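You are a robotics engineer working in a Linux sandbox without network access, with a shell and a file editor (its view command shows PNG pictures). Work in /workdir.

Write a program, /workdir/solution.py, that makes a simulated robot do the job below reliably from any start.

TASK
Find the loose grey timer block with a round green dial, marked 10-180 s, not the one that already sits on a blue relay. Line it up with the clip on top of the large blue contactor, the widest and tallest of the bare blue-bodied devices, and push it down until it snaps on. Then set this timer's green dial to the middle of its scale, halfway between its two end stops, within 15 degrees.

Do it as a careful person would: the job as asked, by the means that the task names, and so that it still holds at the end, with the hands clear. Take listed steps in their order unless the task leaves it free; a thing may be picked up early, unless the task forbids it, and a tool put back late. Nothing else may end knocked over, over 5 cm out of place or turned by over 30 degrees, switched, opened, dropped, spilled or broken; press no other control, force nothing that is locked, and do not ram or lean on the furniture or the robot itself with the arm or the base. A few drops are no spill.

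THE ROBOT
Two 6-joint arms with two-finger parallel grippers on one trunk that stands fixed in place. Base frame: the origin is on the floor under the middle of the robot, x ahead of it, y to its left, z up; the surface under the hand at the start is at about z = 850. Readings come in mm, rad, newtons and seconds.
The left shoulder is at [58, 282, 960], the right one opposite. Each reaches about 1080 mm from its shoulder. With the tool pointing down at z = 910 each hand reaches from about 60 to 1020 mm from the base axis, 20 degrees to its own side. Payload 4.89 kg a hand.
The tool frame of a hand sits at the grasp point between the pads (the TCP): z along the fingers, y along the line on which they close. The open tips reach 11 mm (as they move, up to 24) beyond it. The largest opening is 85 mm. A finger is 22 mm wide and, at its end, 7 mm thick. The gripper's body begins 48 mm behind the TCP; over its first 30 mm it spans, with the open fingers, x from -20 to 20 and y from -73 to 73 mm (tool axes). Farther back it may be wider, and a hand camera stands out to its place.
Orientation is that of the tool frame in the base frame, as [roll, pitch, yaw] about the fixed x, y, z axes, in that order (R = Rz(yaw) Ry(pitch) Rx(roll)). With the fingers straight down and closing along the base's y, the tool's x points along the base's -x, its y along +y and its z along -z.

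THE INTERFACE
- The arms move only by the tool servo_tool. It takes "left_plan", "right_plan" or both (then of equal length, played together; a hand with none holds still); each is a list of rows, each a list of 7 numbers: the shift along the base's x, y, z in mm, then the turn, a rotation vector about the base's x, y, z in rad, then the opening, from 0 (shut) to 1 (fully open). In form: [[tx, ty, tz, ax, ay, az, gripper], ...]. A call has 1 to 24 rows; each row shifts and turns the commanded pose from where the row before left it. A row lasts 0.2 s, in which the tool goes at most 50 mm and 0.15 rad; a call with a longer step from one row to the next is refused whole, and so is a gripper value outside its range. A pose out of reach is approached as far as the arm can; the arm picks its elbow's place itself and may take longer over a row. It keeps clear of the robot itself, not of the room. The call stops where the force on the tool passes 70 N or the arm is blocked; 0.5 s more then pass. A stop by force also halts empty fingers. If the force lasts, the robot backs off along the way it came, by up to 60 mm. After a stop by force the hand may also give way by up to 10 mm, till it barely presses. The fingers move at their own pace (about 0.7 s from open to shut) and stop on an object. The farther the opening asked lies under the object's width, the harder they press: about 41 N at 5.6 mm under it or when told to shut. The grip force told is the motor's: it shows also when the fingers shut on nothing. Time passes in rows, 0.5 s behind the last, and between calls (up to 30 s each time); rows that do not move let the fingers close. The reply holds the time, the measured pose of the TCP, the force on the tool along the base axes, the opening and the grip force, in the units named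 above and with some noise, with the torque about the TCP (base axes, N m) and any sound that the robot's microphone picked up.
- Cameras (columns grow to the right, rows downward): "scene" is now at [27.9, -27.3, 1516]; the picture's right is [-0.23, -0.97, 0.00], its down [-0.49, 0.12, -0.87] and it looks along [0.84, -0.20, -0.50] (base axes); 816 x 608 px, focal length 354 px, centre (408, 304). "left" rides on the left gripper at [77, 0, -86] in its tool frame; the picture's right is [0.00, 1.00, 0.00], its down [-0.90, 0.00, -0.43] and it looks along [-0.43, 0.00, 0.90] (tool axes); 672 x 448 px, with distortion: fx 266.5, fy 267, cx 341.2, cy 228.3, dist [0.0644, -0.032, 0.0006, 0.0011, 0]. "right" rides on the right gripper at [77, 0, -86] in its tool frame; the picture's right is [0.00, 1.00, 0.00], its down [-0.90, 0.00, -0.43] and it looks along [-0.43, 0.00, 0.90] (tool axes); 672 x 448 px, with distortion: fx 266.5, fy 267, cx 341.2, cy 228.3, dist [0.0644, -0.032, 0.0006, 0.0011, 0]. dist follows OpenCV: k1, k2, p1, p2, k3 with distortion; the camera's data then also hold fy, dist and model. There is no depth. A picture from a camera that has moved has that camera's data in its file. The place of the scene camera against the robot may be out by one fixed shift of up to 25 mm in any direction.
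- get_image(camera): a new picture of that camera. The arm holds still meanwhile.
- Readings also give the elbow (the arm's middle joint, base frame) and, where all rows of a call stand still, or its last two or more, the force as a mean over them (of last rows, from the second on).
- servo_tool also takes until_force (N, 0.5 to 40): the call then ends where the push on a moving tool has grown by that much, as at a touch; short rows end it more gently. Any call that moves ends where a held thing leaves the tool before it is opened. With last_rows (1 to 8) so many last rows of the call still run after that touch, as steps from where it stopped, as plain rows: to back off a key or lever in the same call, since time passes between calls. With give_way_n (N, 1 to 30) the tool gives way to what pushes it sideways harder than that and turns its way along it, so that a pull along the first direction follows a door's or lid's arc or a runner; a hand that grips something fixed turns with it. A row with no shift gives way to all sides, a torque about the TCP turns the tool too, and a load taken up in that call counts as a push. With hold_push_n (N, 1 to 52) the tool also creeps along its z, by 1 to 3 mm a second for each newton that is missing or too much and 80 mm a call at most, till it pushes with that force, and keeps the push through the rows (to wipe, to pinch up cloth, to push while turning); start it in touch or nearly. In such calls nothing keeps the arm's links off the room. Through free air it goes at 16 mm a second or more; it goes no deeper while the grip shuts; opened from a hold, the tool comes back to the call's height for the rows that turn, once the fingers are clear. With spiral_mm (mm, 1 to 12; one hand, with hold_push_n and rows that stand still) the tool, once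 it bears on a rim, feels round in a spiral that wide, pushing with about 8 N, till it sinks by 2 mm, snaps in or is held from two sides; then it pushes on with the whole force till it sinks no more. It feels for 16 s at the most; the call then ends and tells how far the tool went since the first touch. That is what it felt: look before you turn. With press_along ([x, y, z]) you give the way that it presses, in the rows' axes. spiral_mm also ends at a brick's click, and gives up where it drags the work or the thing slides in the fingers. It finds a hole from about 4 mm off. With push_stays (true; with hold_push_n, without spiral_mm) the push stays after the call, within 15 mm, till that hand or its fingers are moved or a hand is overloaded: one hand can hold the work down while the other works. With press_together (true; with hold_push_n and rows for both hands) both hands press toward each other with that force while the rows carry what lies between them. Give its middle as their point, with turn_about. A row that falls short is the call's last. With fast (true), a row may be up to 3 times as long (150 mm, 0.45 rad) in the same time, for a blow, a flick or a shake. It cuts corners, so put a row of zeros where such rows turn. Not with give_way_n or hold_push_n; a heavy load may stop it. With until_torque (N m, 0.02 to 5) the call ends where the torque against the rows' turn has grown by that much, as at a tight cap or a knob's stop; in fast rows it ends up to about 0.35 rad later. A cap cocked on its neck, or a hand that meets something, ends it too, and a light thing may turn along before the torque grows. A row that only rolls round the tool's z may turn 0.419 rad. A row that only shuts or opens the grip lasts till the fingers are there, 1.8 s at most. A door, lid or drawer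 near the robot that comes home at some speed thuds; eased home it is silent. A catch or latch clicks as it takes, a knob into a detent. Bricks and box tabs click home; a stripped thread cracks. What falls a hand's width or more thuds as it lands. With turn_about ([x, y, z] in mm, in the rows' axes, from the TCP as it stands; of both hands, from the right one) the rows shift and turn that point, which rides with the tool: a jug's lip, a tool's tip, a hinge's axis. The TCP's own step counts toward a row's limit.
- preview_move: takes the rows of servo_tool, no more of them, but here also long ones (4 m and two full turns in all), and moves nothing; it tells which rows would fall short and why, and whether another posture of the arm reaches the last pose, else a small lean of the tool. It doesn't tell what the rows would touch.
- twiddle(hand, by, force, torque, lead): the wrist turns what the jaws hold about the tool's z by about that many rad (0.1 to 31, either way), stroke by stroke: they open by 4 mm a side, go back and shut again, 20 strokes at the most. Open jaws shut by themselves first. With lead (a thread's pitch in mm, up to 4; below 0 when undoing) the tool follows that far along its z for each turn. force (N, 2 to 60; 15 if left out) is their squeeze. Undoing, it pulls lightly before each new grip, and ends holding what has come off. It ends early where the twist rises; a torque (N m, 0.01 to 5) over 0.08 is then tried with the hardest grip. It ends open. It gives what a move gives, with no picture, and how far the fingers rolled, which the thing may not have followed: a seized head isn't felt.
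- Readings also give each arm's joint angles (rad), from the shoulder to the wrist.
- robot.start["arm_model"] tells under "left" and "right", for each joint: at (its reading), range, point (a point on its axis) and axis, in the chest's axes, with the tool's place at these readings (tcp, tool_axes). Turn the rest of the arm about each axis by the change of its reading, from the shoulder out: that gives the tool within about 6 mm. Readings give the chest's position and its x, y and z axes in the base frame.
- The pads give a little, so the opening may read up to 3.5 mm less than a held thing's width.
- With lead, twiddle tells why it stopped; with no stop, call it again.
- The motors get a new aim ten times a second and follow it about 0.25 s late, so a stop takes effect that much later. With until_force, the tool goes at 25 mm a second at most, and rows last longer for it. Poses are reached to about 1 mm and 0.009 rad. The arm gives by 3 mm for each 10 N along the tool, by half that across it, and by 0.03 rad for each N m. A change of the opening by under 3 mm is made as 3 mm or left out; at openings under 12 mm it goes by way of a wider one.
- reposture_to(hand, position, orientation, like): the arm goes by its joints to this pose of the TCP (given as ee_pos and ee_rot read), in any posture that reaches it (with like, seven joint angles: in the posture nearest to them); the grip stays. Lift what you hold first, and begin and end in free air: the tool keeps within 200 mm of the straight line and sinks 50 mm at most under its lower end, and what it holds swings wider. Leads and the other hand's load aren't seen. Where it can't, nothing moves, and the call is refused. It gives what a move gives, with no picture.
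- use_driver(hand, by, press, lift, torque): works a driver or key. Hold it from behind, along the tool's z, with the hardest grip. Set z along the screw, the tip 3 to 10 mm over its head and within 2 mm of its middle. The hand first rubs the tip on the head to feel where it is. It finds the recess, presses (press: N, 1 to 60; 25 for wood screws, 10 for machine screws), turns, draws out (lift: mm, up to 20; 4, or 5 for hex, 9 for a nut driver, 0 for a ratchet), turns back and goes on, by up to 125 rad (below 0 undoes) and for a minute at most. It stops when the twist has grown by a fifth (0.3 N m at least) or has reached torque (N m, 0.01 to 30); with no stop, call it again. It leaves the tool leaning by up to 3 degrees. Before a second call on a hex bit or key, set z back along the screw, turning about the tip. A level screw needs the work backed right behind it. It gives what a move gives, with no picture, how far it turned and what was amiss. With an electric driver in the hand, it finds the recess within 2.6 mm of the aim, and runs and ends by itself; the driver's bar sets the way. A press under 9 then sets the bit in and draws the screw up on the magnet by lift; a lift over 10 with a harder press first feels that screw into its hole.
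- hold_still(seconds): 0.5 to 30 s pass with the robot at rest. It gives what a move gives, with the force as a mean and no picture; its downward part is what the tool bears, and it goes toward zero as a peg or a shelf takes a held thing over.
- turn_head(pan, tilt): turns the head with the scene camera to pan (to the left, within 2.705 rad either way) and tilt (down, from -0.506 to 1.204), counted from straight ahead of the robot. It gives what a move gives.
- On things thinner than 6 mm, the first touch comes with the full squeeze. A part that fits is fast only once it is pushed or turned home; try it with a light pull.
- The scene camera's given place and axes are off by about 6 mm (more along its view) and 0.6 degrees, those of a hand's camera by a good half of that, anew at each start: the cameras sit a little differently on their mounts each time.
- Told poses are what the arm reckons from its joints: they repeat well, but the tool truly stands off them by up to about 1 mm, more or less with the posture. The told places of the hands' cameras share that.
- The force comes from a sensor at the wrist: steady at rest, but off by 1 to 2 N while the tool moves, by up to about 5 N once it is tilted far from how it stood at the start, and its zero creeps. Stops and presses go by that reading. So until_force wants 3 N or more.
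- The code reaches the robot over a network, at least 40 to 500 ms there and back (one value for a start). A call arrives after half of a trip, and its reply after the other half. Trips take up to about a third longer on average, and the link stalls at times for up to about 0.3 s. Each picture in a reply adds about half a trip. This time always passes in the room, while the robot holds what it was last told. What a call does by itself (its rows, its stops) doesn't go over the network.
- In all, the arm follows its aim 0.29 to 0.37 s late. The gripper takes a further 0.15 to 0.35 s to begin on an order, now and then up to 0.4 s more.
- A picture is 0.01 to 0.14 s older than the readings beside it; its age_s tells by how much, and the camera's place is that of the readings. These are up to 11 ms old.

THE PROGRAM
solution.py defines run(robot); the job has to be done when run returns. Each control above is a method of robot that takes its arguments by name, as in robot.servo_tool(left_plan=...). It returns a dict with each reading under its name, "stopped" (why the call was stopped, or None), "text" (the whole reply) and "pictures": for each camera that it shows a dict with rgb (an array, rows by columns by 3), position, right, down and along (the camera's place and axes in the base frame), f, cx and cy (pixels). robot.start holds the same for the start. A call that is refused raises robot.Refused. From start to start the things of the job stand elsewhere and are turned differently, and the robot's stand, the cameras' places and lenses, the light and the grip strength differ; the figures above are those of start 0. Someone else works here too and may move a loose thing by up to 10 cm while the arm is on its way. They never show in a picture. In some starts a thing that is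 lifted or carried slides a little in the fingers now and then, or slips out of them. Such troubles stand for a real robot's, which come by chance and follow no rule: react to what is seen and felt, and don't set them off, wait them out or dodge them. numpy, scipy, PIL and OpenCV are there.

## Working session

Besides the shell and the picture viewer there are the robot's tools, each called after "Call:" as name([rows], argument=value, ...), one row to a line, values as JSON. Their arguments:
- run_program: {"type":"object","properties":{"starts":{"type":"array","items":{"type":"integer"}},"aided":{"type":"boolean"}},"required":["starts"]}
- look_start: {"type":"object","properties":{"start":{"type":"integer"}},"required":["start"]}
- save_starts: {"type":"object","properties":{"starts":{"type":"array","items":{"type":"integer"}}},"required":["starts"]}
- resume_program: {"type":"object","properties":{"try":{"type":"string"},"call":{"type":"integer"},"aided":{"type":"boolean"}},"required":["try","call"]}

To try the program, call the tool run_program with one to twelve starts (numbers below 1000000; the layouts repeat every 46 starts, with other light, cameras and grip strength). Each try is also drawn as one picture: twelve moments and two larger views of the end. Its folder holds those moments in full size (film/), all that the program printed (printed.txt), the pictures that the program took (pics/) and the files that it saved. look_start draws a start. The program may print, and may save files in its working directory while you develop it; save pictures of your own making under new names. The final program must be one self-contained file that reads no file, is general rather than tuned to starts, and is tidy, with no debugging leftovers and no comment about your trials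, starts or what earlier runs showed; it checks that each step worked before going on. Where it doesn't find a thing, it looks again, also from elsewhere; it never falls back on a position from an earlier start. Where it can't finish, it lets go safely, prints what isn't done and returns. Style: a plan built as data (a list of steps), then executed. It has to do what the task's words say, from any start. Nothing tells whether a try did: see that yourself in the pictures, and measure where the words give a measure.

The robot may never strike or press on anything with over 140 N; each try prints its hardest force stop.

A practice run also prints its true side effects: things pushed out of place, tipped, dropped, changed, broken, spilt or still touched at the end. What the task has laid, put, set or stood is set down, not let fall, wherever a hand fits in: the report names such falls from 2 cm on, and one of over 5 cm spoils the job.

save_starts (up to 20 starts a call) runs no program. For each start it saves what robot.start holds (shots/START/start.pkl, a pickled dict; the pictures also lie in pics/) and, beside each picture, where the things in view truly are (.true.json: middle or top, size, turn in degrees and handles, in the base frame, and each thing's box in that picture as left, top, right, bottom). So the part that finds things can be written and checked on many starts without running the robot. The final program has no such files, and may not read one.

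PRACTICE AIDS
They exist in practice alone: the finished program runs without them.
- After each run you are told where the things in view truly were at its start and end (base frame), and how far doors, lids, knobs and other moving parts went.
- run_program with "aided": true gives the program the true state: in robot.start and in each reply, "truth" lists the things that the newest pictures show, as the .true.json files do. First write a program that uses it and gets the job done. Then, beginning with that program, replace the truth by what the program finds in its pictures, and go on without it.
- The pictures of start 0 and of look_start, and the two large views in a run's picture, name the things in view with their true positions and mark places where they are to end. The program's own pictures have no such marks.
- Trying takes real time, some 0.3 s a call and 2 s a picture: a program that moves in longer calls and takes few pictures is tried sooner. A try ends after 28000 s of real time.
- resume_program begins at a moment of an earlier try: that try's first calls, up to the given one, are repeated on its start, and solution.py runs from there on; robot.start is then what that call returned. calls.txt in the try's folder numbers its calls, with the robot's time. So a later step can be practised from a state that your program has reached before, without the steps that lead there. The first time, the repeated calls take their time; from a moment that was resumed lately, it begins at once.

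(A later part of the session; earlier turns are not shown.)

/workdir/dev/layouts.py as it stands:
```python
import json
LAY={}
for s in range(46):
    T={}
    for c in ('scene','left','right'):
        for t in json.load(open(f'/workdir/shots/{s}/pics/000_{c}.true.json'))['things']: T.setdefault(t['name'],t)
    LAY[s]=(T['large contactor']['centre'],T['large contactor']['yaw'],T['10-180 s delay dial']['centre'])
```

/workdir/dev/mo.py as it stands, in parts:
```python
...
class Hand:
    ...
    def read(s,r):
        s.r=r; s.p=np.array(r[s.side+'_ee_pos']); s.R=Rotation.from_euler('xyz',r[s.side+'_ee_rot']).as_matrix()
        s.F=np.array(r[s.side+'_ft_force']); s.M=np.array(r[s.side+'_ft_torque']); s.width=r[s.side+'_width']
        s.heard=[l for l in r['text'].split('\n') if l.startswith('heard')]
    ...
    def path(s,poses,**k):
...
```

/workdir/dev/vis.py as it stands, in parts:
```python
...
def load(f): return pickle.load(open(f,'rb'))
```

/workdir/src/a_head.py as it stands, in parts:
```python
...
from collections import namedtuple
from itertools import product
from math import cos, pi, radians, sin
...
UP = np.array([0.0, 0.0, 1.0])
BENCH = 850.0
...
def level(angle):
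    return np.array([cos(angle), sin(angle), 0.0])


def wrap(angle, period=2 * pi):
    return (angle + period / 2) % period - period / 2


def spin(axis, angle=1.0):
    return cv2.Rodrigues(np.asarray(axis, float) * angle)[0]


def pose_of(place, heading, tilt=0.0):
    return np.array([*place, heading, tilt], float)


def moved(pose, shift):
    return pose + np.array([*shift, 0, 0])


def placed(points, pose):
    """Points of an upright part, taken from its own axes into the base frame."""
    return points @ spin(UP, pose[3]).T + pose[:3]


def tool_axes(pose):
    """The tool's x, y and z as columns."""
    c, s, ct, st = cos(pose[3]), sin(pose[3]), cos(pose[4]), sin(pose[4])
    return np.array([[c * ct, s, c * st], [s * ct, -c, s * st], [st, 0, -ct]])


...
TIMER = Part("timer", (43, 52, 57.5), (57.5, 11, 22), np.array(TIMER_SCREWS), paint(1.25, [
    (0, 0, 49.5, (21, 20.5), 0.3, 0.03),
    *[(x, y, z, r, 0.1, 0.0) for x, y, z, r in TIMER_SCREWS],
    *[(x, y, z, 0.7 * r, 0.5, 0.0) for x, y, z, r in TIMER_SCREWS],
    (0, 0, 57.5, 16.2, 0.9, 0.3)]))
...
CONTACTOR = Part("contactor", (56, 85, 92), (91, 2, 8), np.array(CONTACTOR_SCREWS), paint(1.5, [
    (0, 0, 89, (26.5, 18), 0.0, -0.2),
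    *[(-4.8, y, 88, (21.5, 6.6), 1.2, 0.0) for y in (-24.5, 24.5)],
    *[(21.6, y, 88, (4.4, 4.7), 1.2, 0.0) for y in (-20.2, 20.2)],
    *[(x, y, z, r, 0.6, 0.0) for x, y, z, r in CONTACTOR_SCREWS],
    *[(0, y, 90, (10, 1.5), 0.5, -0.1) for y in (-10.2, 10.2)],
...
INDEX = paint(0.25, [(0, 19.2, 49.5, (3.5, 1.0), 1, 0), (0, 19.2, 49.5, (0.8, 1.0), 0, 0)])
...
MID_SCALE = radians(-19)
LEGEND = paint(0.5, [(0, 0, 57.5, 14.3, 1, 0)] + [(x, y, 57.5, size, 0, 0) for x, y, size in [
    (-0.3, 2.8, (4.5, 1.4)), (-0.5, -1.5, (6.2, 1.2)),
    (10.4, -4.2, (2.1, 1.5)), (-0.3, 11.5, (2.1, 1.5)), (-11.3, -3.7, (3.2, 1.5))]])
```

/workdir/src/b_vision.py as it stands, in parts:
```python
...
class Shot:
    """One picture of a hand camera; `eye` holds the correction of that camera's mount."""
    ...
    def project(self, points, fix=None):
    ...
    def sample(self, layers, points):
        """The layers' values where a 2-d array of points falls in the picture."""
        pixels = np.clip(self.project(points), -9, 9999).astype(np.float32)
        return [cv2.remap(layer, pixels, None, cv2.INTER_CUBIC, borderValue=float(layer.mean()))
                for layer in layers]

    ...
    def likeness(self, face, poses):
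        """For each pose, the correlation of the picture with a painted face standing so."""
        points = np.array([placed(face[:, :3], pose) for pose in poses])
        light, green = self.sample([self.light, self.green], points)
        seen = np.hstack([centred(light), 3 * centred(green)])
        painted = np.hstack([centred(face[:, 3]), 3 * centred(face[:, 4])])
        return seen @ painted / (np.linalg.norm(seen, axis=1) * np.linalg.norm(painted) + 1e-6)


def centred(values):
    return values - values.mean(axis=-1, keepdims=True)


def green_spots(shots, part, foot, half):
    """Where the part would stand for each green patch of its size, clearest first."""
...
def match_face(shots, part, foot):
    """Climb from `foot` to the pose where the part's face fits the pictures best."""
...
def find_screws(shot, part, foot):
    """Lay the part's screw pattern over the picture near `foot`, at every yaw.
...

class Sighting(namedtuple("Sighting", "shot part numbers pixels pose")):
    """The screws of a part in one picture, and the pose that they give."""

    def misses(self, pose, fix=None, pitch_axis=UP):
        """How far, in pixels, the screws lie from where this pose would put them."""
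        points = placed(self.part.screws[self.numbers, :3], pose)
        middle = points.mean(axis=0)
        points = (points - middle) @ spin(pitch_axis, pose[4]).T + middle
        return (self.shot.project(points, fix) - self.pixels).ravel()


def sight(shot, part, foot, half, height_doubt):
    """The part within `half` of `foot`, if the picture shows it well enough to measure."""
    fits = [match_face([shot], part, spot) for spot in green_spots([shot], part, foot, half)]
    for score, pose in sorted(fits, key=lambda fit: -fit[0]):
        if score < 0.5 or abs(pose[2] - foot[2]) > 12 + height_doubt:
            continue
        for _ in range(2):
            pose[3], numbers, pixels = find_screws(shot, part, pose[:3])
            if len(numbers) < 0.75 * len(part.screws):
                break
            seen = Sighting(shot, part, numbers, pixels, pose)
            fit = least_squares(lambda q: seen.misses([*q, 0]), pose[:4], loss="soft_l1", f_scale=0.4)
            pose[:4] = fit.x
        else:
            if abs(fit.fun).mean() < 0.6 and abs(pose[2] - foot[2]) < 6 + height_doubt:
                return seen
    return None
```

```bash
cd /workdir; python3 - <<'E'
b=open('src/b_vision.py').read()
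b=b.replace("""        seen = np.hstack([centred(light), 3 * centred(green)])
        painted = np.hstack([centred(face[:, 3]), 3 * centred(face[:, 4])])""","""        seen = np.hstack([centred(light), 5 * centred(green)])
        painted = np.hstack([centred(face[:, 3]), 5 * centred(face[:, 4])])""")
b=b[:b.index('class Sighting')]+'''class Sighting(namedtuple("Sighting", "shot part numbers pixels pose")):
    """The screws of a part in one picture, and the pose that they give."""

    def misses(self, pose, fix=None):
        """How far, in pixels, the screws lie from where this pose would put them.  Blur
        spreads the pattern a little, so its middle counts for more than its size."""
        points = placed(self.part.screws[self.numbers, :3], pose)
        miss = self.shot.project(points, fix) - self.pixels
        return np.r_[2 * miss.mean(axis=0), 0.4 * (miss - miss.mean(axis=0)).ravel()]

    def at_height(self, z):
        """The part's pose, given the height of its underside."""
        fit = least_squares(lambda q: self.misses([*q[:2], z, q[2]]), self.pose[[0, 1, 3]])
        return pose_of([*fit.x[:2], z], fit.x[2])

    def in_grip(self, axis):
        """The part's pose where it may have pitched about `axis`, the line between the pads."""
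        screws = self.part.screws[self.numbers, :3]

        def misses(pose):
            points = screws @ (spin(axis, pose[4]) @ spin(UP, pose[3])).T + pose[:3]
            return np.r_[(self.shot.project(points) - self.pixels).ravel() / 0.2, pose[4] / 0.02]

        return least_squares(misses, self.pose, x_scale=[1, 1, 1, 0.02, 0.02]).x


def sight(shot, part, foot, half, height_doubt=0):
    """The part within `half` of `foot`, if the picture shows it well enough to measure."""
    fits = [match_face([shot], part, spot) for spot in green_spots([shot], part, foot, half)]
    for score, pose in sorted(fits, key=lambda fit: -fit[0]):
        if score < 0.4 or abs(pose[2] - foot[2]) > 18 + height_doubt:
            continue
        for _ in range(2):
            pose[3], numbers, pixels = find_screws(shot, part, pose[:3])
            if len(numbers) < 0.75 * len(part.screws):
                break
            seen = Sighting(shot, part, numbers, pixels, pose)
            fit = least_squares(seen.misses, pose[:4])
            pose[:4] = fit.x
        else:
            if abs(fit.fun[2:]).mean() < 0.15 and abs(pose[2] - foot[2]) < 10 + height_doubt:
                return seen
    return None


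class Eye:
    """What is known of one hand camera: the error of its mount, and the bench's height."""

    def __init__(self):
        self.fix = np.zeros(6)
        self.bench = BENCH
        self.calibrated = False

    def calibrate(self, groups):
        """Make the sightings agree; each group shows one part at rest from several sides."""
        def misses(q):
            poses = [[x, y, q[6], yaw] for x, y, yaw in q[7:].reshape(-1, 3)]
            return np.concatenate(
                [seen.misses(pose, q[:6]) / 0.5 for group, pose in zip(groups, poses) for seen in group]
                + [q[:3] / 4, q[3:6] / 0.006, [(q[6] - BENCH) / 2]])

        first = np.r_[self.fix, self.bench, np.ravel([group[0].pose[[0, 1, 3]] for group in groups])]
        fit = least_squares(misses, first, loss="soft_l1", x_scale="jac")
        self.error = np.sqrt(np.mean(fit.fun[:-7] ** 2))
        if self.error < 2:
            self.fix, self.bench, self.calibrated = fit.x[:6], fit.x[6], True
        return self.calibrated


def index_side(shot, pose):
    """The timer's pose with its index mark at +y, and how clear that choice is."""
    turns = [pose, pose + [0, 0, 0, pi, 0]]
    line = INDEX[:, 3] == 0
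    light, = shot.sample([shot.light], np.array([placed(INDEX[:, :3], turn) for turn in turns]))
    left, right = (light[:, ~line & (side * INDEX[:, 0] > 0)].mean(axis=1) for side in (-1, 1))
    depth = np.minimum(left, right) - light[:, line].mean(axis=1)
    return turns[depth.argmax()], abs(depth[0] - depth[1])


def read_dial(shot, pose):
    """How far the dial has yet to be turned (counter-clockwise from above), and how well
    its print was recognised."""
    turns = np.radians(np.arange(-180, 180, 2))
    scores = np.max([shot.likeness(LEGEND, [pose + [dx, dy, 0, MID_SCALE - turn, 0] for turn in turns])
                     for dx, dy in product((-0.8, 0, 0.8), repeat=2)], axis=0)
    return turns[scores.argmax()], scores.max()


'''
open('src/b_vision.py','w').write(b)
E
cat > /tmp/t4.py <<'E'
import sys,glob,time,pickle,os
exec(open('/workdir/src/a_head.py').read()+open('/workdir/src/b_vision.py').read())
np.set_printoptions(precision=2,suppress=True,linewidth=160)
def go(fs):
    eye=Eye(); G={'timer':[],'contactor':[]}; F={}
    for f in fs:
        d=pickle.load(open(f,'rb')); T={t['name']:t for t in d['truth'] or []}; s=Shot(d['pic'],eye)
        for part,n,dz in((TIMER,'10-180 s delay dial',53),(CONTACTOR,'large contactor',46)):
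            if n not in T: continue
            foot=np.array(T[n]['centre'])-[0,0,dz]; F[part.name]=foot
            g=sight(s,part,foot,130)
            if g and np.linalg.norm(s.place-foot-part.size[2]*UP)<260:
                if G[part.name]: g.pose[3]=G[part.name][0].pose[3]+wrap(g.pose[3]-G[part.name][0].pose[3],pi) if part is not TIMER else g.pose[3]
                G[part.name].append(g)
    for g in G['timer']:
        if abs(wrap(g.pose[3]-G['timer'][0].pose[3]))>1: g.pose[3]+=pi; g.numbers[:]=[3-n for n in g.numbers]
    eye.calibrate(list(G.values())); print(fs[0][14:],{k:len(v) for k,v in G.items()},'err %.2f'%eye.error,eye.fix[:3],np.degrees(eye.fix[3:]),'bench %.1f'%eye.bench)
    for k in G:
        P=np.array([g.at_height(eye.bench) for g in G[k]]); print(' ',k,P[:,:2].mean(0)-F[k][:2],'sd',P[:,:2].std(0),'yaw',np.degrees(wrap(P[:,3],pi)))
    o=''
    for g in G['timer']:
        p,c=index_side(g.shot,g.at_height(eye.bench)); p[3]=-pi/2 if 0 else p[3]; t,sc=read_dial(g.shot,p); v=g.shot.place-p[:3]-57*UP
        o+=f'[d{np.linalg.norm(v):.0f} a{math.degrees(math.acos(v[2]/np.linalg.norm(v))):.0f} y{math.degrees(wrap(p[3])):.0f} {c:.2f} dial {math.degrees(t):.0f} {sc:.2f}] '
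    print(' ',o)
go(['/workdir/runs/012_start0/%s.pkl'%n for n in 'c0 c1 t0 t1 t2 Xpre Ypre'.split()])
go(sorted(glob.glob('/workdir/runs/006_start45/c?.pkl'))+['/workdir/runs/006_start45/t0.pkl'])
go(sorted(glob.glob('/workdir/runs/005_start1/*.pkl')))
E
python3 /tmp/t4.py
```

```text
012_start0/c0.pkl {'timer': 5, 'contactor': 3} err 0.64 [-3.04 -1.41  0.3 ] [-0.   -0.57  0.38] bench 849.3
  timer [ 0.51 -0.79] sd [0.19 0.05] yaw [ 89.92 -89.9  -89.97 -89.97 -89.82]
  contactor [0.1  0.91] sd [0.22 0.15] yaw [-7.93 -7.91 -7.96]
  [d206 a21 y-90 0.21 dial -90 0.70] [d206 a21 y-90 0.12 dial -90 0.69] [d187 a16 y-90 0.16 dial -90 0.72] [d137 a9 y-90 0.65 dial -90 0.74] [d149 a8 y-90 0.33 dial -90 0.69] 
006_start45/c0.pkl {'timer': 5, 'contactor': 8} err 1.29 [ 2.34 -2.88 -5.6 ] [-0.1  -0.01 -0.13] bench 849.9
  timer [ 0.07 -0.03] sd [0.39 0.23] yaw [ 89.69 -89.96  89.97  89.88  89.89]
  contactor [1.6  0.72] sd [0.42 0.25] yaw [-37.06 -37.1  -37.15 -37.06 -37.29 -37.26 -37.24 -37.27]
  [d230 a39 y-90 0.04 dial -90 0.70] [d210 a31 y90 0.21 dial 90 0.66] [d214 a47 y90 0.02 dial 88 0.61] [d211 a31 y-90 0.10 dial -90 0.70] [d168 a20 y-90 0.41 dial -90 0.67] 
005_start1/c10.pkl {'timer': 12, 'contactor': 11} err 1.44 [-0.91  0.58 -3.58] [-0.03  0.01 -0.09] bench 849.7
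  timer [ 0.42 -0.71] sd [0.25 0.28] yaw [89.88 89.87 89.92 89.88 89.93 89.89 89.89 89.74 89.94 89.92 89.82 89.94]
  contactor [-1.67 -0.7 ] sd [0.68 1.2 ] yaw [76.87 76.83 77.03 77.05 76.69 76.94 76.58 76.77 77.2  76.82 77.15]
  [d219 a18 y-90 0.35 dial -90 0.69] [d211 a18 y-90 0.42 dial -90 0.67] [d189 a29 y-90 0.58 dial -90 0.70] [d148 a15 y-90 0.58 dial -90 0.71] [d130 a14 y-90 0.56 dial -90 0.65] [d127 a14 y-90 0.65 dial -90 0.59] [d124 a31 y-90 0.07 dial -90 0.66] [d129 a50 y90 0.06 dial 90 0.58] [d193 a7 y-90 0.57 dial -90 0.73] [d174 a14 y-90 0.58 dial -90 0.65] [d173 a12 y-90 0.86 dial -90 0.73] [d173 a12 y-90 0.96 dial -90 0.70] 
```

```bash
cd /workdir; cat > src/c_plan.py <<'E'
# ------------------------------------------------------ reach, room and plans

SIDES = {"right": 1, "left": -1}
SHOULDER_X, SHOULDER_Y, SHOULDER_Z = 60, 420, 960
ARM, SIDESTEP, WRIST, HAND = 817, 134, 100, 242     # link lengths of the 6-joint arm
ROLL_LIMIT = 3.02
CAMERA = np.array([77.0, 0.0, -86.0])
CLUTTER = 90        # other things on the bench stand up to this high ...
YARD = 105          # ... and leave this much room round the timer
SEAT = 90           # height of the clipped-on timer's underside over the bench
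HOVER = 22          # the carried timer passes this far over the seat
OPEN = 64           # opening of the jaws round the timer


def posture(side, pose):
    """Reach to spare, angle of the last joint, and the place of the lowest wrist joint."""
    s = SIDES[side]
    (xx, yx, zx), (xy, yy, zy), (xz, _, zz) = tool_axes(pose)
    wx, wy = pose[0] - HAND * zx - SHOULDER_X, pose[1] - HAND * zy + s * SHOULDER_Y
    plane = math.atan2(wy, wx) + s * -math.asin(min(1, SIDESTEP / math.hypot(wx, wy)))
    c, n = cos(plane), sin(plane)
    link = np.array([-zz * c, -zz * n, zx * c + zy * n])
    link /= np.linalg.norm(link)
    roll = math.atan2(link @ (yx, yy, 0), -link @ (xx, xy, xz))
    plain = plane + pi - pose[3]
    joint = [wx + s * SIDESTEP * n, wy - s * SIDESTEP * c, pose[2] - HAND * zz - SHOULDER_Z] - WRIST * link
    return (ARM - np.linalg.norm(joint), plain + wrap(roll - plain),
            joint + [SHOULDER_X, -s * SHOULDER_Y, SHOULDER_Z])


def wound(side, pose):
    """The same pose, its heading counted so that the last joint is within a half turn."""
    return pose + [0, 0, 0, 2 * pi * round(posture(side, pose)[1] / (2 * pi)), 0]


def reachable(side, pose, spare=8):
    margin, roll, _ = posture(side, pose)
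    return margin > spare and abs(roll) < ROLL_LIMIT


def direct(side, start, goal):
    """Whether the hand can go straight from one pose to the other."""
    return all(reachable(side, start + t * (goal - start), 4) for t in np.linspace(0, 1, 20)[1:])


def hand_points(pose, opening):
    """Points on the skin of fingers, gripper and camera."""
    inner = opening / 2
    slabs = [(22, 11, inner, inner + 8), (2, 11, inner, inner + 11), (-20, 14, inner, inner + 18),
             (-48, 20, 0, inner + 32), (-78, 20, 0, inner + 32), (-78, 38, 0, 30), (-130, 42, 0, 35)]
    points = [(sx * x, sy * y, z) for z, x, *span in slabs for y in np.linspace(*span, 3)
              for sx, sy in product((-1, 0, 1), (-1, 1))]
    points += [CAMERA + corner for corner in product((-24, 24), repeat=3)]
    return np.array(points) @ tool_axes(pose).T + pose[:3]


def gap(points, part, pose):
    """The least distance from the points to the part's box."""
    local = (points - pose[:3]) @ spin(UP, pose[3]) - part.size[2] / 2 * UP
    return np.linalg.norm((abs(local) - np.array(part.size) / 2).clip(0), axis=1).min()


def has_room(side, pose, timer, contactor):
    """Whether a hand that reaches down to the timer keeps off everything else.  Only on
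    the robot's side of the timer, toward the bench's edge, may the arm come lower."""
    points = hand_points(pose, OPEN)
    offset = points - timer[:3]
    outside = (np.hypot(*offset[:, :2].T) > YARD) & (abs(offset[:, 1]) > YARD)
    wrist = posture(side, pose)[2] - timer[:3]
    return (gap(points, CONTACTOR, contactor) > 7 and (offset[outside, 2] > CLUTTER).all()
            and wrist[2] > (85 if wrist[0] < -185 else CLUTTER + 55))


def grasp_pose(timer, heading, tilt):
    """The hand's pose on the timer.  On the ribbed ends it stays above the release catch."""
    on_ends = abs(cos(heading - timer[3])) > 0.7
    height = 28 + 22 * cos(tilt) + 11 * sin(tilt) if on_ends else 38
    short = (4 if on_ends else 10) * sin(tilt)
    return pose_of(timer[:3] + height * UP - short * level(heading), heading, tilt)


def look_pose(seated):
    """Where the camera sees the contactor's top past the held timer."""
    ahead = CAMERA[0] * cos(seated[4]) + CAMERA[2] * sin(seated[4])
    return moved(seated, HOVER * UP - (62 + 0.75 * max(0, 25 - ahead)) * level(seated[3]))


def can_seat(side, seated):
    return all(reachable(side, pose) for pose in (seated, moved(seated, HOVER * UP), look_pose(seated)))


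def can_take(side, grasp, timer, contactor):
    return (reachable(side, grasp) and reachable(side, moved(grasp, (SEAT + HOVER) * UP))
            and has_room(side, grasp, timer, contactor))


Move = namedtuple("Move", "cost side take leave")


def carries(timer, contactor, turn=0.0, placings=None):
    """Ways to take the timer, once it is turned by `turn`, straight onto the contactor."""
    timer = timer + [0, 0, 0, turn, 0]
    for side, quarter, seated, cost in placings:
        for half in (0, pi):
            take = wound(side, grasp_pose(timer, timer[3] + quarter + half, seated[4]))
            swing = abs(take[3] - seated[3])
            if swing < radians(120) and can_take(side, take, timer, contactor):
                if direct(side, moved(take, (SEAT + HOVER) * UP), look_pose(seated)):
                    spare = min(posture(side, take)[0], 40)
                    yield Move(cost + 0.2 * swing - spare / 200, side, take, seated)


def placings(contactor):
    """Hand poses that seat the timer, with what speaks against each."""
    found = []
    for side, quarter, tilt in product(SIDES, pi / 2 * np.arange(4), np.radians([15, 25, 35, 45, 50, 55, 58])):
        seated = wound(side, grasp_pose(moved(contactor, SEAT * UP), contactor[3] + quarter, tilt))
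        if can_seat(side, seated):
            margin, roll, _ = posture(side, seated)
            cost = (0.9 * (abs(cos(quarter)) > 0.7) + 0.2 * (side == "left") + tilt ** 2
                    + max(0, 30 - margin) / 40 + 4 * max(0, abs(roll) - 2.95))
            found.append((side, quarter, seated, cost))
    return found


def bench_turns(timer, contactor, step):
    """For each turn of the timer on the bench, counted in steps up to a half turn,
    the cheapest series of grasps that gets there: (cost, its first move)."""
    count = round(pi / step)
    moves = []
    for side, tilt, on_ends in product(SIDES, np.radians([15, 25, 35, 45]), (0, 1)):
        poses = []
        for k in range(2 * count):
            standing = timer + [0, 0, 0, k * step, 0]
            pose = wound(side, grasp_pose(standing, standing[3] + pi / 2 * (1 - on_ends), tilt))
            poses.append((pose[3], k % count, pose, can_take(side, pose, standing, contactor)))
        for free, arc in groupby(sorted(poses, key=lambda entry: entry[0]), key=lambda entry: entry[3]):
            for (_, start, take, _), (_, end, leave, _) in permutations(arc if free else [], 2):
                cost = 1 + 0.2 * on_ends + 0.5 * (side == "left") + 0.2 * tilt + 0.05 * abs(leave[3] - take[3])
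                moves.append((start, end, Move(cost, side, take, leave)))
    routes = {0: (0, None)}
    for _, (start, end, move) in product(range(3), moves):
        if start in routes and routes[start][0] + move.cost < routes.get(end, (np.inf,))[0]:
            routes[end] = (routes[start][0] + move.cost, routes[start][1] or move)
    return routes


def next_move(timer, contactor):
    """The best next grasp of the timer: (move, whether it leads onto the contactor)."""
    step = radians(5)
    ways = placings(contactor)
    best = (np.inf, None, False)
    for k, (cost, first) in sorted(bench_turns(timer, contactor, step).items(), key=lambda item: item[1][0]):
        if cost >= best[0]:
            break
        for carry in carries(timer, contactor, k * step, ways):
            if cost + carry.cost < best[0]:
                best = (cost + carry.cost, first or carry, first is None)
    return best[1:]


E
sed -i 's/^from itertools import product/from itertools import groupby, permutations, product/' src/a_head.py
cat > /tmp/t5.py <<'E'
import sys,time; sys.path.insert(0,'/workdir/dev')
from layouts import LAY
import mo
exec(''.join(open('/workdir/src/%s.py'%n).read() for n in('a_head','b_vision','c_plan')))
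q=np.array([900,-50,980,0.9,0.7]); print(posture('right',q)[:2],mo.posture('right',q),posture('left',q)[:2],mo.posture('left',q))
D=lambda a:round(math.degrees(wrap(a)))
for s,(c,y,d) in LAY.items():
    T=pose_of([d[0],d[1],850],-pi/2); C=pose_of([c[0],c[1],850],radians(y)); o=f'{s}:'; t=time.time()
    for i in range(5):
        m,fin=next_move(T,C)
        if m is None: o+=' NONE'; break
        e='Y' if abs(cos(m.take[3]-T[3]))>.7 else 'X'
        o+=f' {m.side[0]}{e}{D(m.take[4])} {D(m.take[3])}>{D(m.leave[3])}'+(f' m{posture(m.side,m.leave)[0]:.0f}' if fin else ',')
        if fin: break
        T[3]+=m.leave[3]-m.take[3]
    print(o,end=' | ' if s%3<2 else f' {time.time()-t:.1f}s\n')
E
python3 /tmp/t5.py
```

```text
(np.float64(113.57515458060368), np.float64(2.522571051086831)) (np.float64(113.57515458060368), 2.5225710510868304) (np.float64(-46.29157692893966), np.float64(1.752343889409194)) (np.float64(-46.291576928939776), 1.7523438894091938)
0: rY15 90>125, rY35 -55>-8 m27 | 1: rX45 0>-13 m154 | 2: rX45 0>-5 m33 0.1s
3: rX15 0>-105, rX35 75>73 m51 | 4: rY25 90>39 m49 | 5: NONE 0.1s
6: rX15 0>-85, lX15 -85>-84 m26 | 7: rX45 0>5 m40 | 8: lY15 -90>-82 m43 0.1s
9: rY50 90>31 m23 | 10: NONE | 11: rX25 0>-43 m43 0.2s
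12: rX35 0>-75, rX35 105>79 m51 | 13: rX45 0>-1 m35 | 14: rX25 0>-1 m32 0.1s
15: lX50 0>-2 m27 | 16: lY45 -90>-35, rY25 -35>3 m34 | 17: NONE 0.1s
18: rX15 0>-30, rX15 150>58 m57 | 19: rX55 0>-7 m27 | 20: NONE 0.1s
21: lX25 0>30, rX25 30>28 m70 | 22: lY35 -90>-31 m32 | 23: rX50 0>-9 m32 0.1s
24: rY35 90>32 m27 | 25: rY15 90>95, lY45 -85>-35, rY35 -35>0 m32 | 26: rX35 0>-1 m43 0.1s
27: rY15 90>130, rX25 40>46 m41 | 28: rX15 0>-80, lX15 -80>-79 m34 | 29: rY25 -90>-9 m36 0.3s
30: rY25 90>25 m54 | 31: lY45 -90>-32 m73 | 32: rY15 90>125, rX35 35>43 m22 0.3s
33: rX15 0>-75, lX45 -75>-76 m22 | 34: lX25 0>-5 m56 | 35: rY15 90>100, lX45 10>20, rX50 20>34 m24 0.4s
36: rX35 0>-29 m33 | 37: lY35 -90>-60 m26 | 38: rX25 0>-5 m23 0.2s
39: rX15 0>-100, rX35 80>68 m28 | 40: rY15 90>120, rX50 30>37 m30 | 41: rY15 -90>7 m29 0.3s
42: rX50 0>-34 m19 | 43: NONE | 44: NONE 0.1s
45: lX15 0>53 m87 | 
```

```bash
cd /workdir; python3 - <<'E'
c=open('src/c_plan.py').read()
c=c.replace("""HOVER = 22          # the carried timer passes this far over the seat
OPEN = 64           # opening of the jaws round the timer
""","""HOVER = 28          # the carried timer passes this far over the seat
NUDGE = 35, radians(21)     # the contactor is shifted and turned by no more than this
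""")
c=c.replace("points = hand_points(pose, OPEN)","points = hand_points(pose, width_across(timer, pose[3]) + 12)")
c=c.replace("gap(points, CONTACTOR, contactor) > 7","gap(points, CONTACTOR, contactor) > 4")
c=c.replace('''def has_room(''','''def on_ends(pose, heading):
    """Whether jaws at this heading close along the part's y, its longer way."""
    return abs(cos(heading - pose[3])) > 0.7


def width_across(timer, heading):
    return 50 if on_ends(timer, heading) else 43


def corner(tilt):
    """How far ahead of the TCP, and how far below it, the fingertips' lowest corner lies."""
    return 22.5 * sin(tilt) - 11 * cos(tilt), 22.5 * cos(tilt) + 11 * sin(tilt)


def has_room(''')
c=c.replace("""    on_ends = abs(cos(heading - timer[3])) > 0.7
    height = 28 + 22 * cos(tilt) + 11 * sin(tilt) if on_ends else 38
    short = (4 if on_ends else 10) * sin(tilt)
    return pose_of(timer[:3] + height * UP - short * level(heading), heading, tilt)
""","""    height, short = (27.5 + corner(tilt)[1], 6) if on_ends(timer, heading) else (38, 10)
    return pose_of(timer[:3] + height * UP - short * sin(tilt) * level(heading), heading, tilt)
""")
c=c[:c.index('Move = namedtuple')]+'''# A move takes the timer onto the "seat", or gives the "timer" or the "contactor" a turn on the bench.
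Move = namedtuple("Move", "cost kind side take leave")
QUARTERS = pi / 2 * np.arange(4)


def placings(contactor):
    """Hand poses that seat the timer, each with what speaks against it."""
    found = []
    for side, quarter, tilt in product(SIDES, QUARTERS, np.radians([15, 25, 35, 45, 50, 55, 58])):
        seated = wound(side, grasp_pose(moved(contactor, SEAT * UP), contactor[3] + quarter, tilt))
        if can_seat(side, seated):
            margin, roll, _ = posture(side, seated)
            cost = (0.9 * on_ends(contactor, seated[3]) + 0.2 * (side == "left") + tilt ** 2
                    + max(0, 30 - margin) / 40 + 4 * max(0, abs(roll) - 2.95))
            found.append((side, quarter, seated, cost))
    return found


def carries(timer, contactor, ways):
    """The moves that take the timer, as it stands, straight onto the contactor."""
    for (side, quarter, seated, cost), half in product(ways, (0, pi)):
        take = wound(side, grasp_pose(timer, timer[3] + quarter + half, seated[4]))
        swing = abs(take[3] - seated[3])
        if (swing < radians(120) and can_take(side, take, timer, contactor)
                and direct(side, moved(take, (SEAT + HOVER) * UP), look_pose(seated))):
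            spare = min(posture(side, take)[0], 40)
            yield Move(cost + 0.2 * swing + (40 - spare) / 200, "seat", side, take, seated)


def timer_turns(timer, contactor, step):
    """For each turn of the timer on the bench, counted in steps up to a half turn,
    the cheapest series of grasps that gets there: (its cost, its first move)."""
    count = round(pi / step)
    moves = []
    for side, tilt, quarter in product(SIDES, np.radians([15, 25, 35, 45]), QUARTERS[:2]):
        circle = []
        for k in range(2 * count):
            standing = timer + [0, 0, 0, k * step, 0]
            pose = wound(side, grasp_pose(standing, standing[3] + quarter, tilt))
            circle.append((can_take(side, pose, standing, contactor), k % count, pose))
        circle.sort(key=lambda entry: entry[2][3])
        cost = 1 + 0.2 * (quarter == 0) + 0.5 * (side == "left") + 0.2 * tilt
        for free, arc in groupby(circle, key=lambda entry: entry[0]):
            for (_, start, take), (_, end, leave) in permutations(arc if free else [], 2):
                swing = abs(leave[3] - take[3])
                moves.append((start, end, Move(cost + 0.05 * swing, "timer", side, take, leave)))
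    routes = {0: (0, None)}
    for _, (start, end, move) in product(range(3), moves):
        if start in routes and routes[start][0] + move.cost < routes.get(end, (np.inf,))[0]:
            routes[end] = (routes[start][0] + move.cost, routes[start][1] or move)
    return routes


def timer_move(timer, contactor):
    """The first move of the cheapest series that seats the timer, with the whole cost."""
    step = radians(5)
    ways = placings(contactor)
    routes = timer_turns(timer, contactor, step) if ways else {}
    best = None
    for k, (cost, first) in sorted(routes.items(), key=lambda route: route[1][0]):
        if best and cost >= best.cost:
            break
        for carry in carries(timer + [0, 0, 0, k * step, 0], contactor, ways):
            if not best or cost + carry.cost < best.cost:
                best = (first or carry)._replace(cost=cost + carry.cost)
    return best


def slides(timer, contactor, goal):
    """The moves that slide the contactor, held by its top, to `goal`."""
    for side, quarter, askew, tilt in product(SIDES, QUARTERS, np.radians([0, -5, 5, -10, 10]),
                                              np.radians([35, 45, 55, 62])):
        ahead, below = corner(tilt)
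        heading = contactor[3] + quarter + askew
        take, leave = (pose_of(pose[:3] + (79 + below) * UP - (ahead + 5) * level(heading + turn),
                               heading + turn, tilt)
                       for pose, turn in ((contactor, 0), (goal, goal[3] - contactor[3])))
        take, leave = wound(side, take), wound(side, leave)
        if reachable(side, take) and reachable(side, moved(take, 25 * UP)) and direct(side, take, leave):
            cost = 3 * abs(askew) + 0.3 * on_ends(contactor, heading) + 0.2 * (side == "left") + 0.3 * tilt
            yield Move(cost, "contactor", side, take, leave)


def next_move(timer, contactor, nudged):
    """What to do next.  The contactor is touched only if the timer cannot be seated on it
    as it stands; `nudged` is how far it has been shifted and turned already."""
    move = timer_move(timer, contactor)
    if move:
        return move
    moves = []
    corners = np.array(list(product((-1, 0, 1), (-1, 0, 1), [1]))) * TIMER.size / 2
    for turn, (pull, way) in product(np.radians([0, -10, 10, -18, 18]),
                                     [(0, 0), (30, pi), (30, pi - 1), (30, pi + 1)]):
        change = pose_of(pull * level(way), turn)
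        goal, total = contactor + change, nudged + change
        if (np.hypot(*total[:2]) <= NUDGE[0] and abs(total[3]) <= NUDGE[1]
                and gap(placed(corners, timer), CONTACTOR, goal) > 8):
            slide = min(slides(timer, contactor, goal), key=lambda move: move.cost, default=None)
            then = slide and timer_move(timer, goal)
            if then:
                moves.append(slide._replace(cost=slide.cost + then.cost + abs(turn) + pull / 60))
    return min(moves, key=lambda move: move.cost, default=None)


'''
open('src/c_plan.py','w').write(c)
E
cat > /tmp/t5.py <<'E'
import sys,time; sys.path.insert(0,'/workdir/dev')
from layouts import LAY
exec(''.join(open('/workdir/src/%s.py'%n).read() for n in('a_head','b_vision','c_plan')))
D=lambda a:round(math.degrees(wrap(a)))
def sim(T,C):
    o=''; N=np.zeros(5); T=T.copy(); C=C.copy()
    for i in range(6):
        m=next_move(T,C,N)
        if m is None: return o+' NONE'
        P=C if m.kind=='contactor' else T
        o+=f' {"C" if m.kind=="contactor" else ""}{m.side[0]}{"XY"[int(on_ends(P,m.take[3]))]}{D(m.take[4])} {D(m.take[3])}>{D(m.leave[3])}'
        if m.kind=='seat': return o+f' m{posture(m.side,m.leave)[0]:.0f}'
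        d=m.leave[3]-m.take[3]; new=m.leave[:3]+spin(UP,d)@(P[:3]-m.take[:3])
        if P is C: N+=pose_of(new-C[:3],d); o+=f'({np.linalg.norm(new-C[:3]):.0f}mm)'
        P[:3]=new; P[3]+=d; o+=','
    return o+' LOOP'
def lay(s):
    c,y,d=LAY[s]; return pose_of([d[0],d[1],850],-pi/2),pose_of([c[0],c[1],850],radians(y))
if __name__=='__main__':
  for s in LAY: print(f'{s}:'+sim(*lay(s)),end=' | ' if s%3<2 else '\n')
E
time python3 /tmp/t5.py
```

```text
0: rY15 90>120, rY35 -60>-8 m28 | 1: rX45 0>-13 m154 | 2: rX45 0>-5 m33
3: rX15 0>-105, rX35 75>73 m51 | 4: rY25 90>39 m50 | 5: ClX35 13>3(30mm), rX25 0>3 m64
6: rX15 0>-85, lX15 -85>-84 m26 | 7: rX45 0>5 m40 | 8: lY15 -90>-82 m43
9: rY50 90>31 m24 | 10: CrX55 61>51(30mm), rX15 0>-125, rX45 55>51 m35 | 11: rX25 0>-43 m43
12: rX15 0>-95, rX25 85>79 m25 | 13: rX45 0>-1 m35 | 14: rX25 0>-1 m32
15: lX50 0>-2 m27 | 16: lY45 -90>-35, rY25 -35>3 m35 | 17: CrY62 -18>-28(30mm), rX15 0>-80, rX45 100>62 m14
18: rX15 0>-35, rX15 145>58 m57 | 19: rX55 0>-7 m27 | 20: CrX35 -2>-12(0mm), rX25 0>-7 m39
21: lX15 0>30, rX15 30>28 m27 | 22: lY35 -90>-31 m33 | 23: rX50 0>-9 m32
24: rY35 90>32 m28 | 25: rY15 90>95, lY45 -85>-35, rY35 -35>0 m33 | 26: rX35 0>-1 m43
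27: rX15 0>-90, rX25 90>46 m41 | 28: rX15 0>-80, lX15 -80>-79 m34 | 29: rY25 -90>-9 m37
30: rY25 90>25 m55 | 31: lY45 -90>-32 m75 | 32: rX15 0>-80, rX35 100>43 m22
33: rX15 0>-75, lX45 -75>-76 m22 | 34: lX25 0>-5 m56 | 35: rY15 90>95, lX45 5>20, rX50 20>34 m24
36: rX35 0>-29 m33 | 37: lY35 -90>-60 m27 | 38: rX25 0>-5 m23
39: rX15 0>-100, rX35 80>68 m28 | 40: rY15 90>120, rX50 30>37 m30 | 41: rY15 -90>7 m29
42: rX50 0>-34 m19 | 43: CrX55 -11>-1(0mm), rX55 0>-1 m23 | 44: ClX55 -70>-60(0mm), rY35 90>30 m59
45: lX15 0>53 m87 | 
real	0m25.372s
user	0m25.316s
sys	0m0.080s
```

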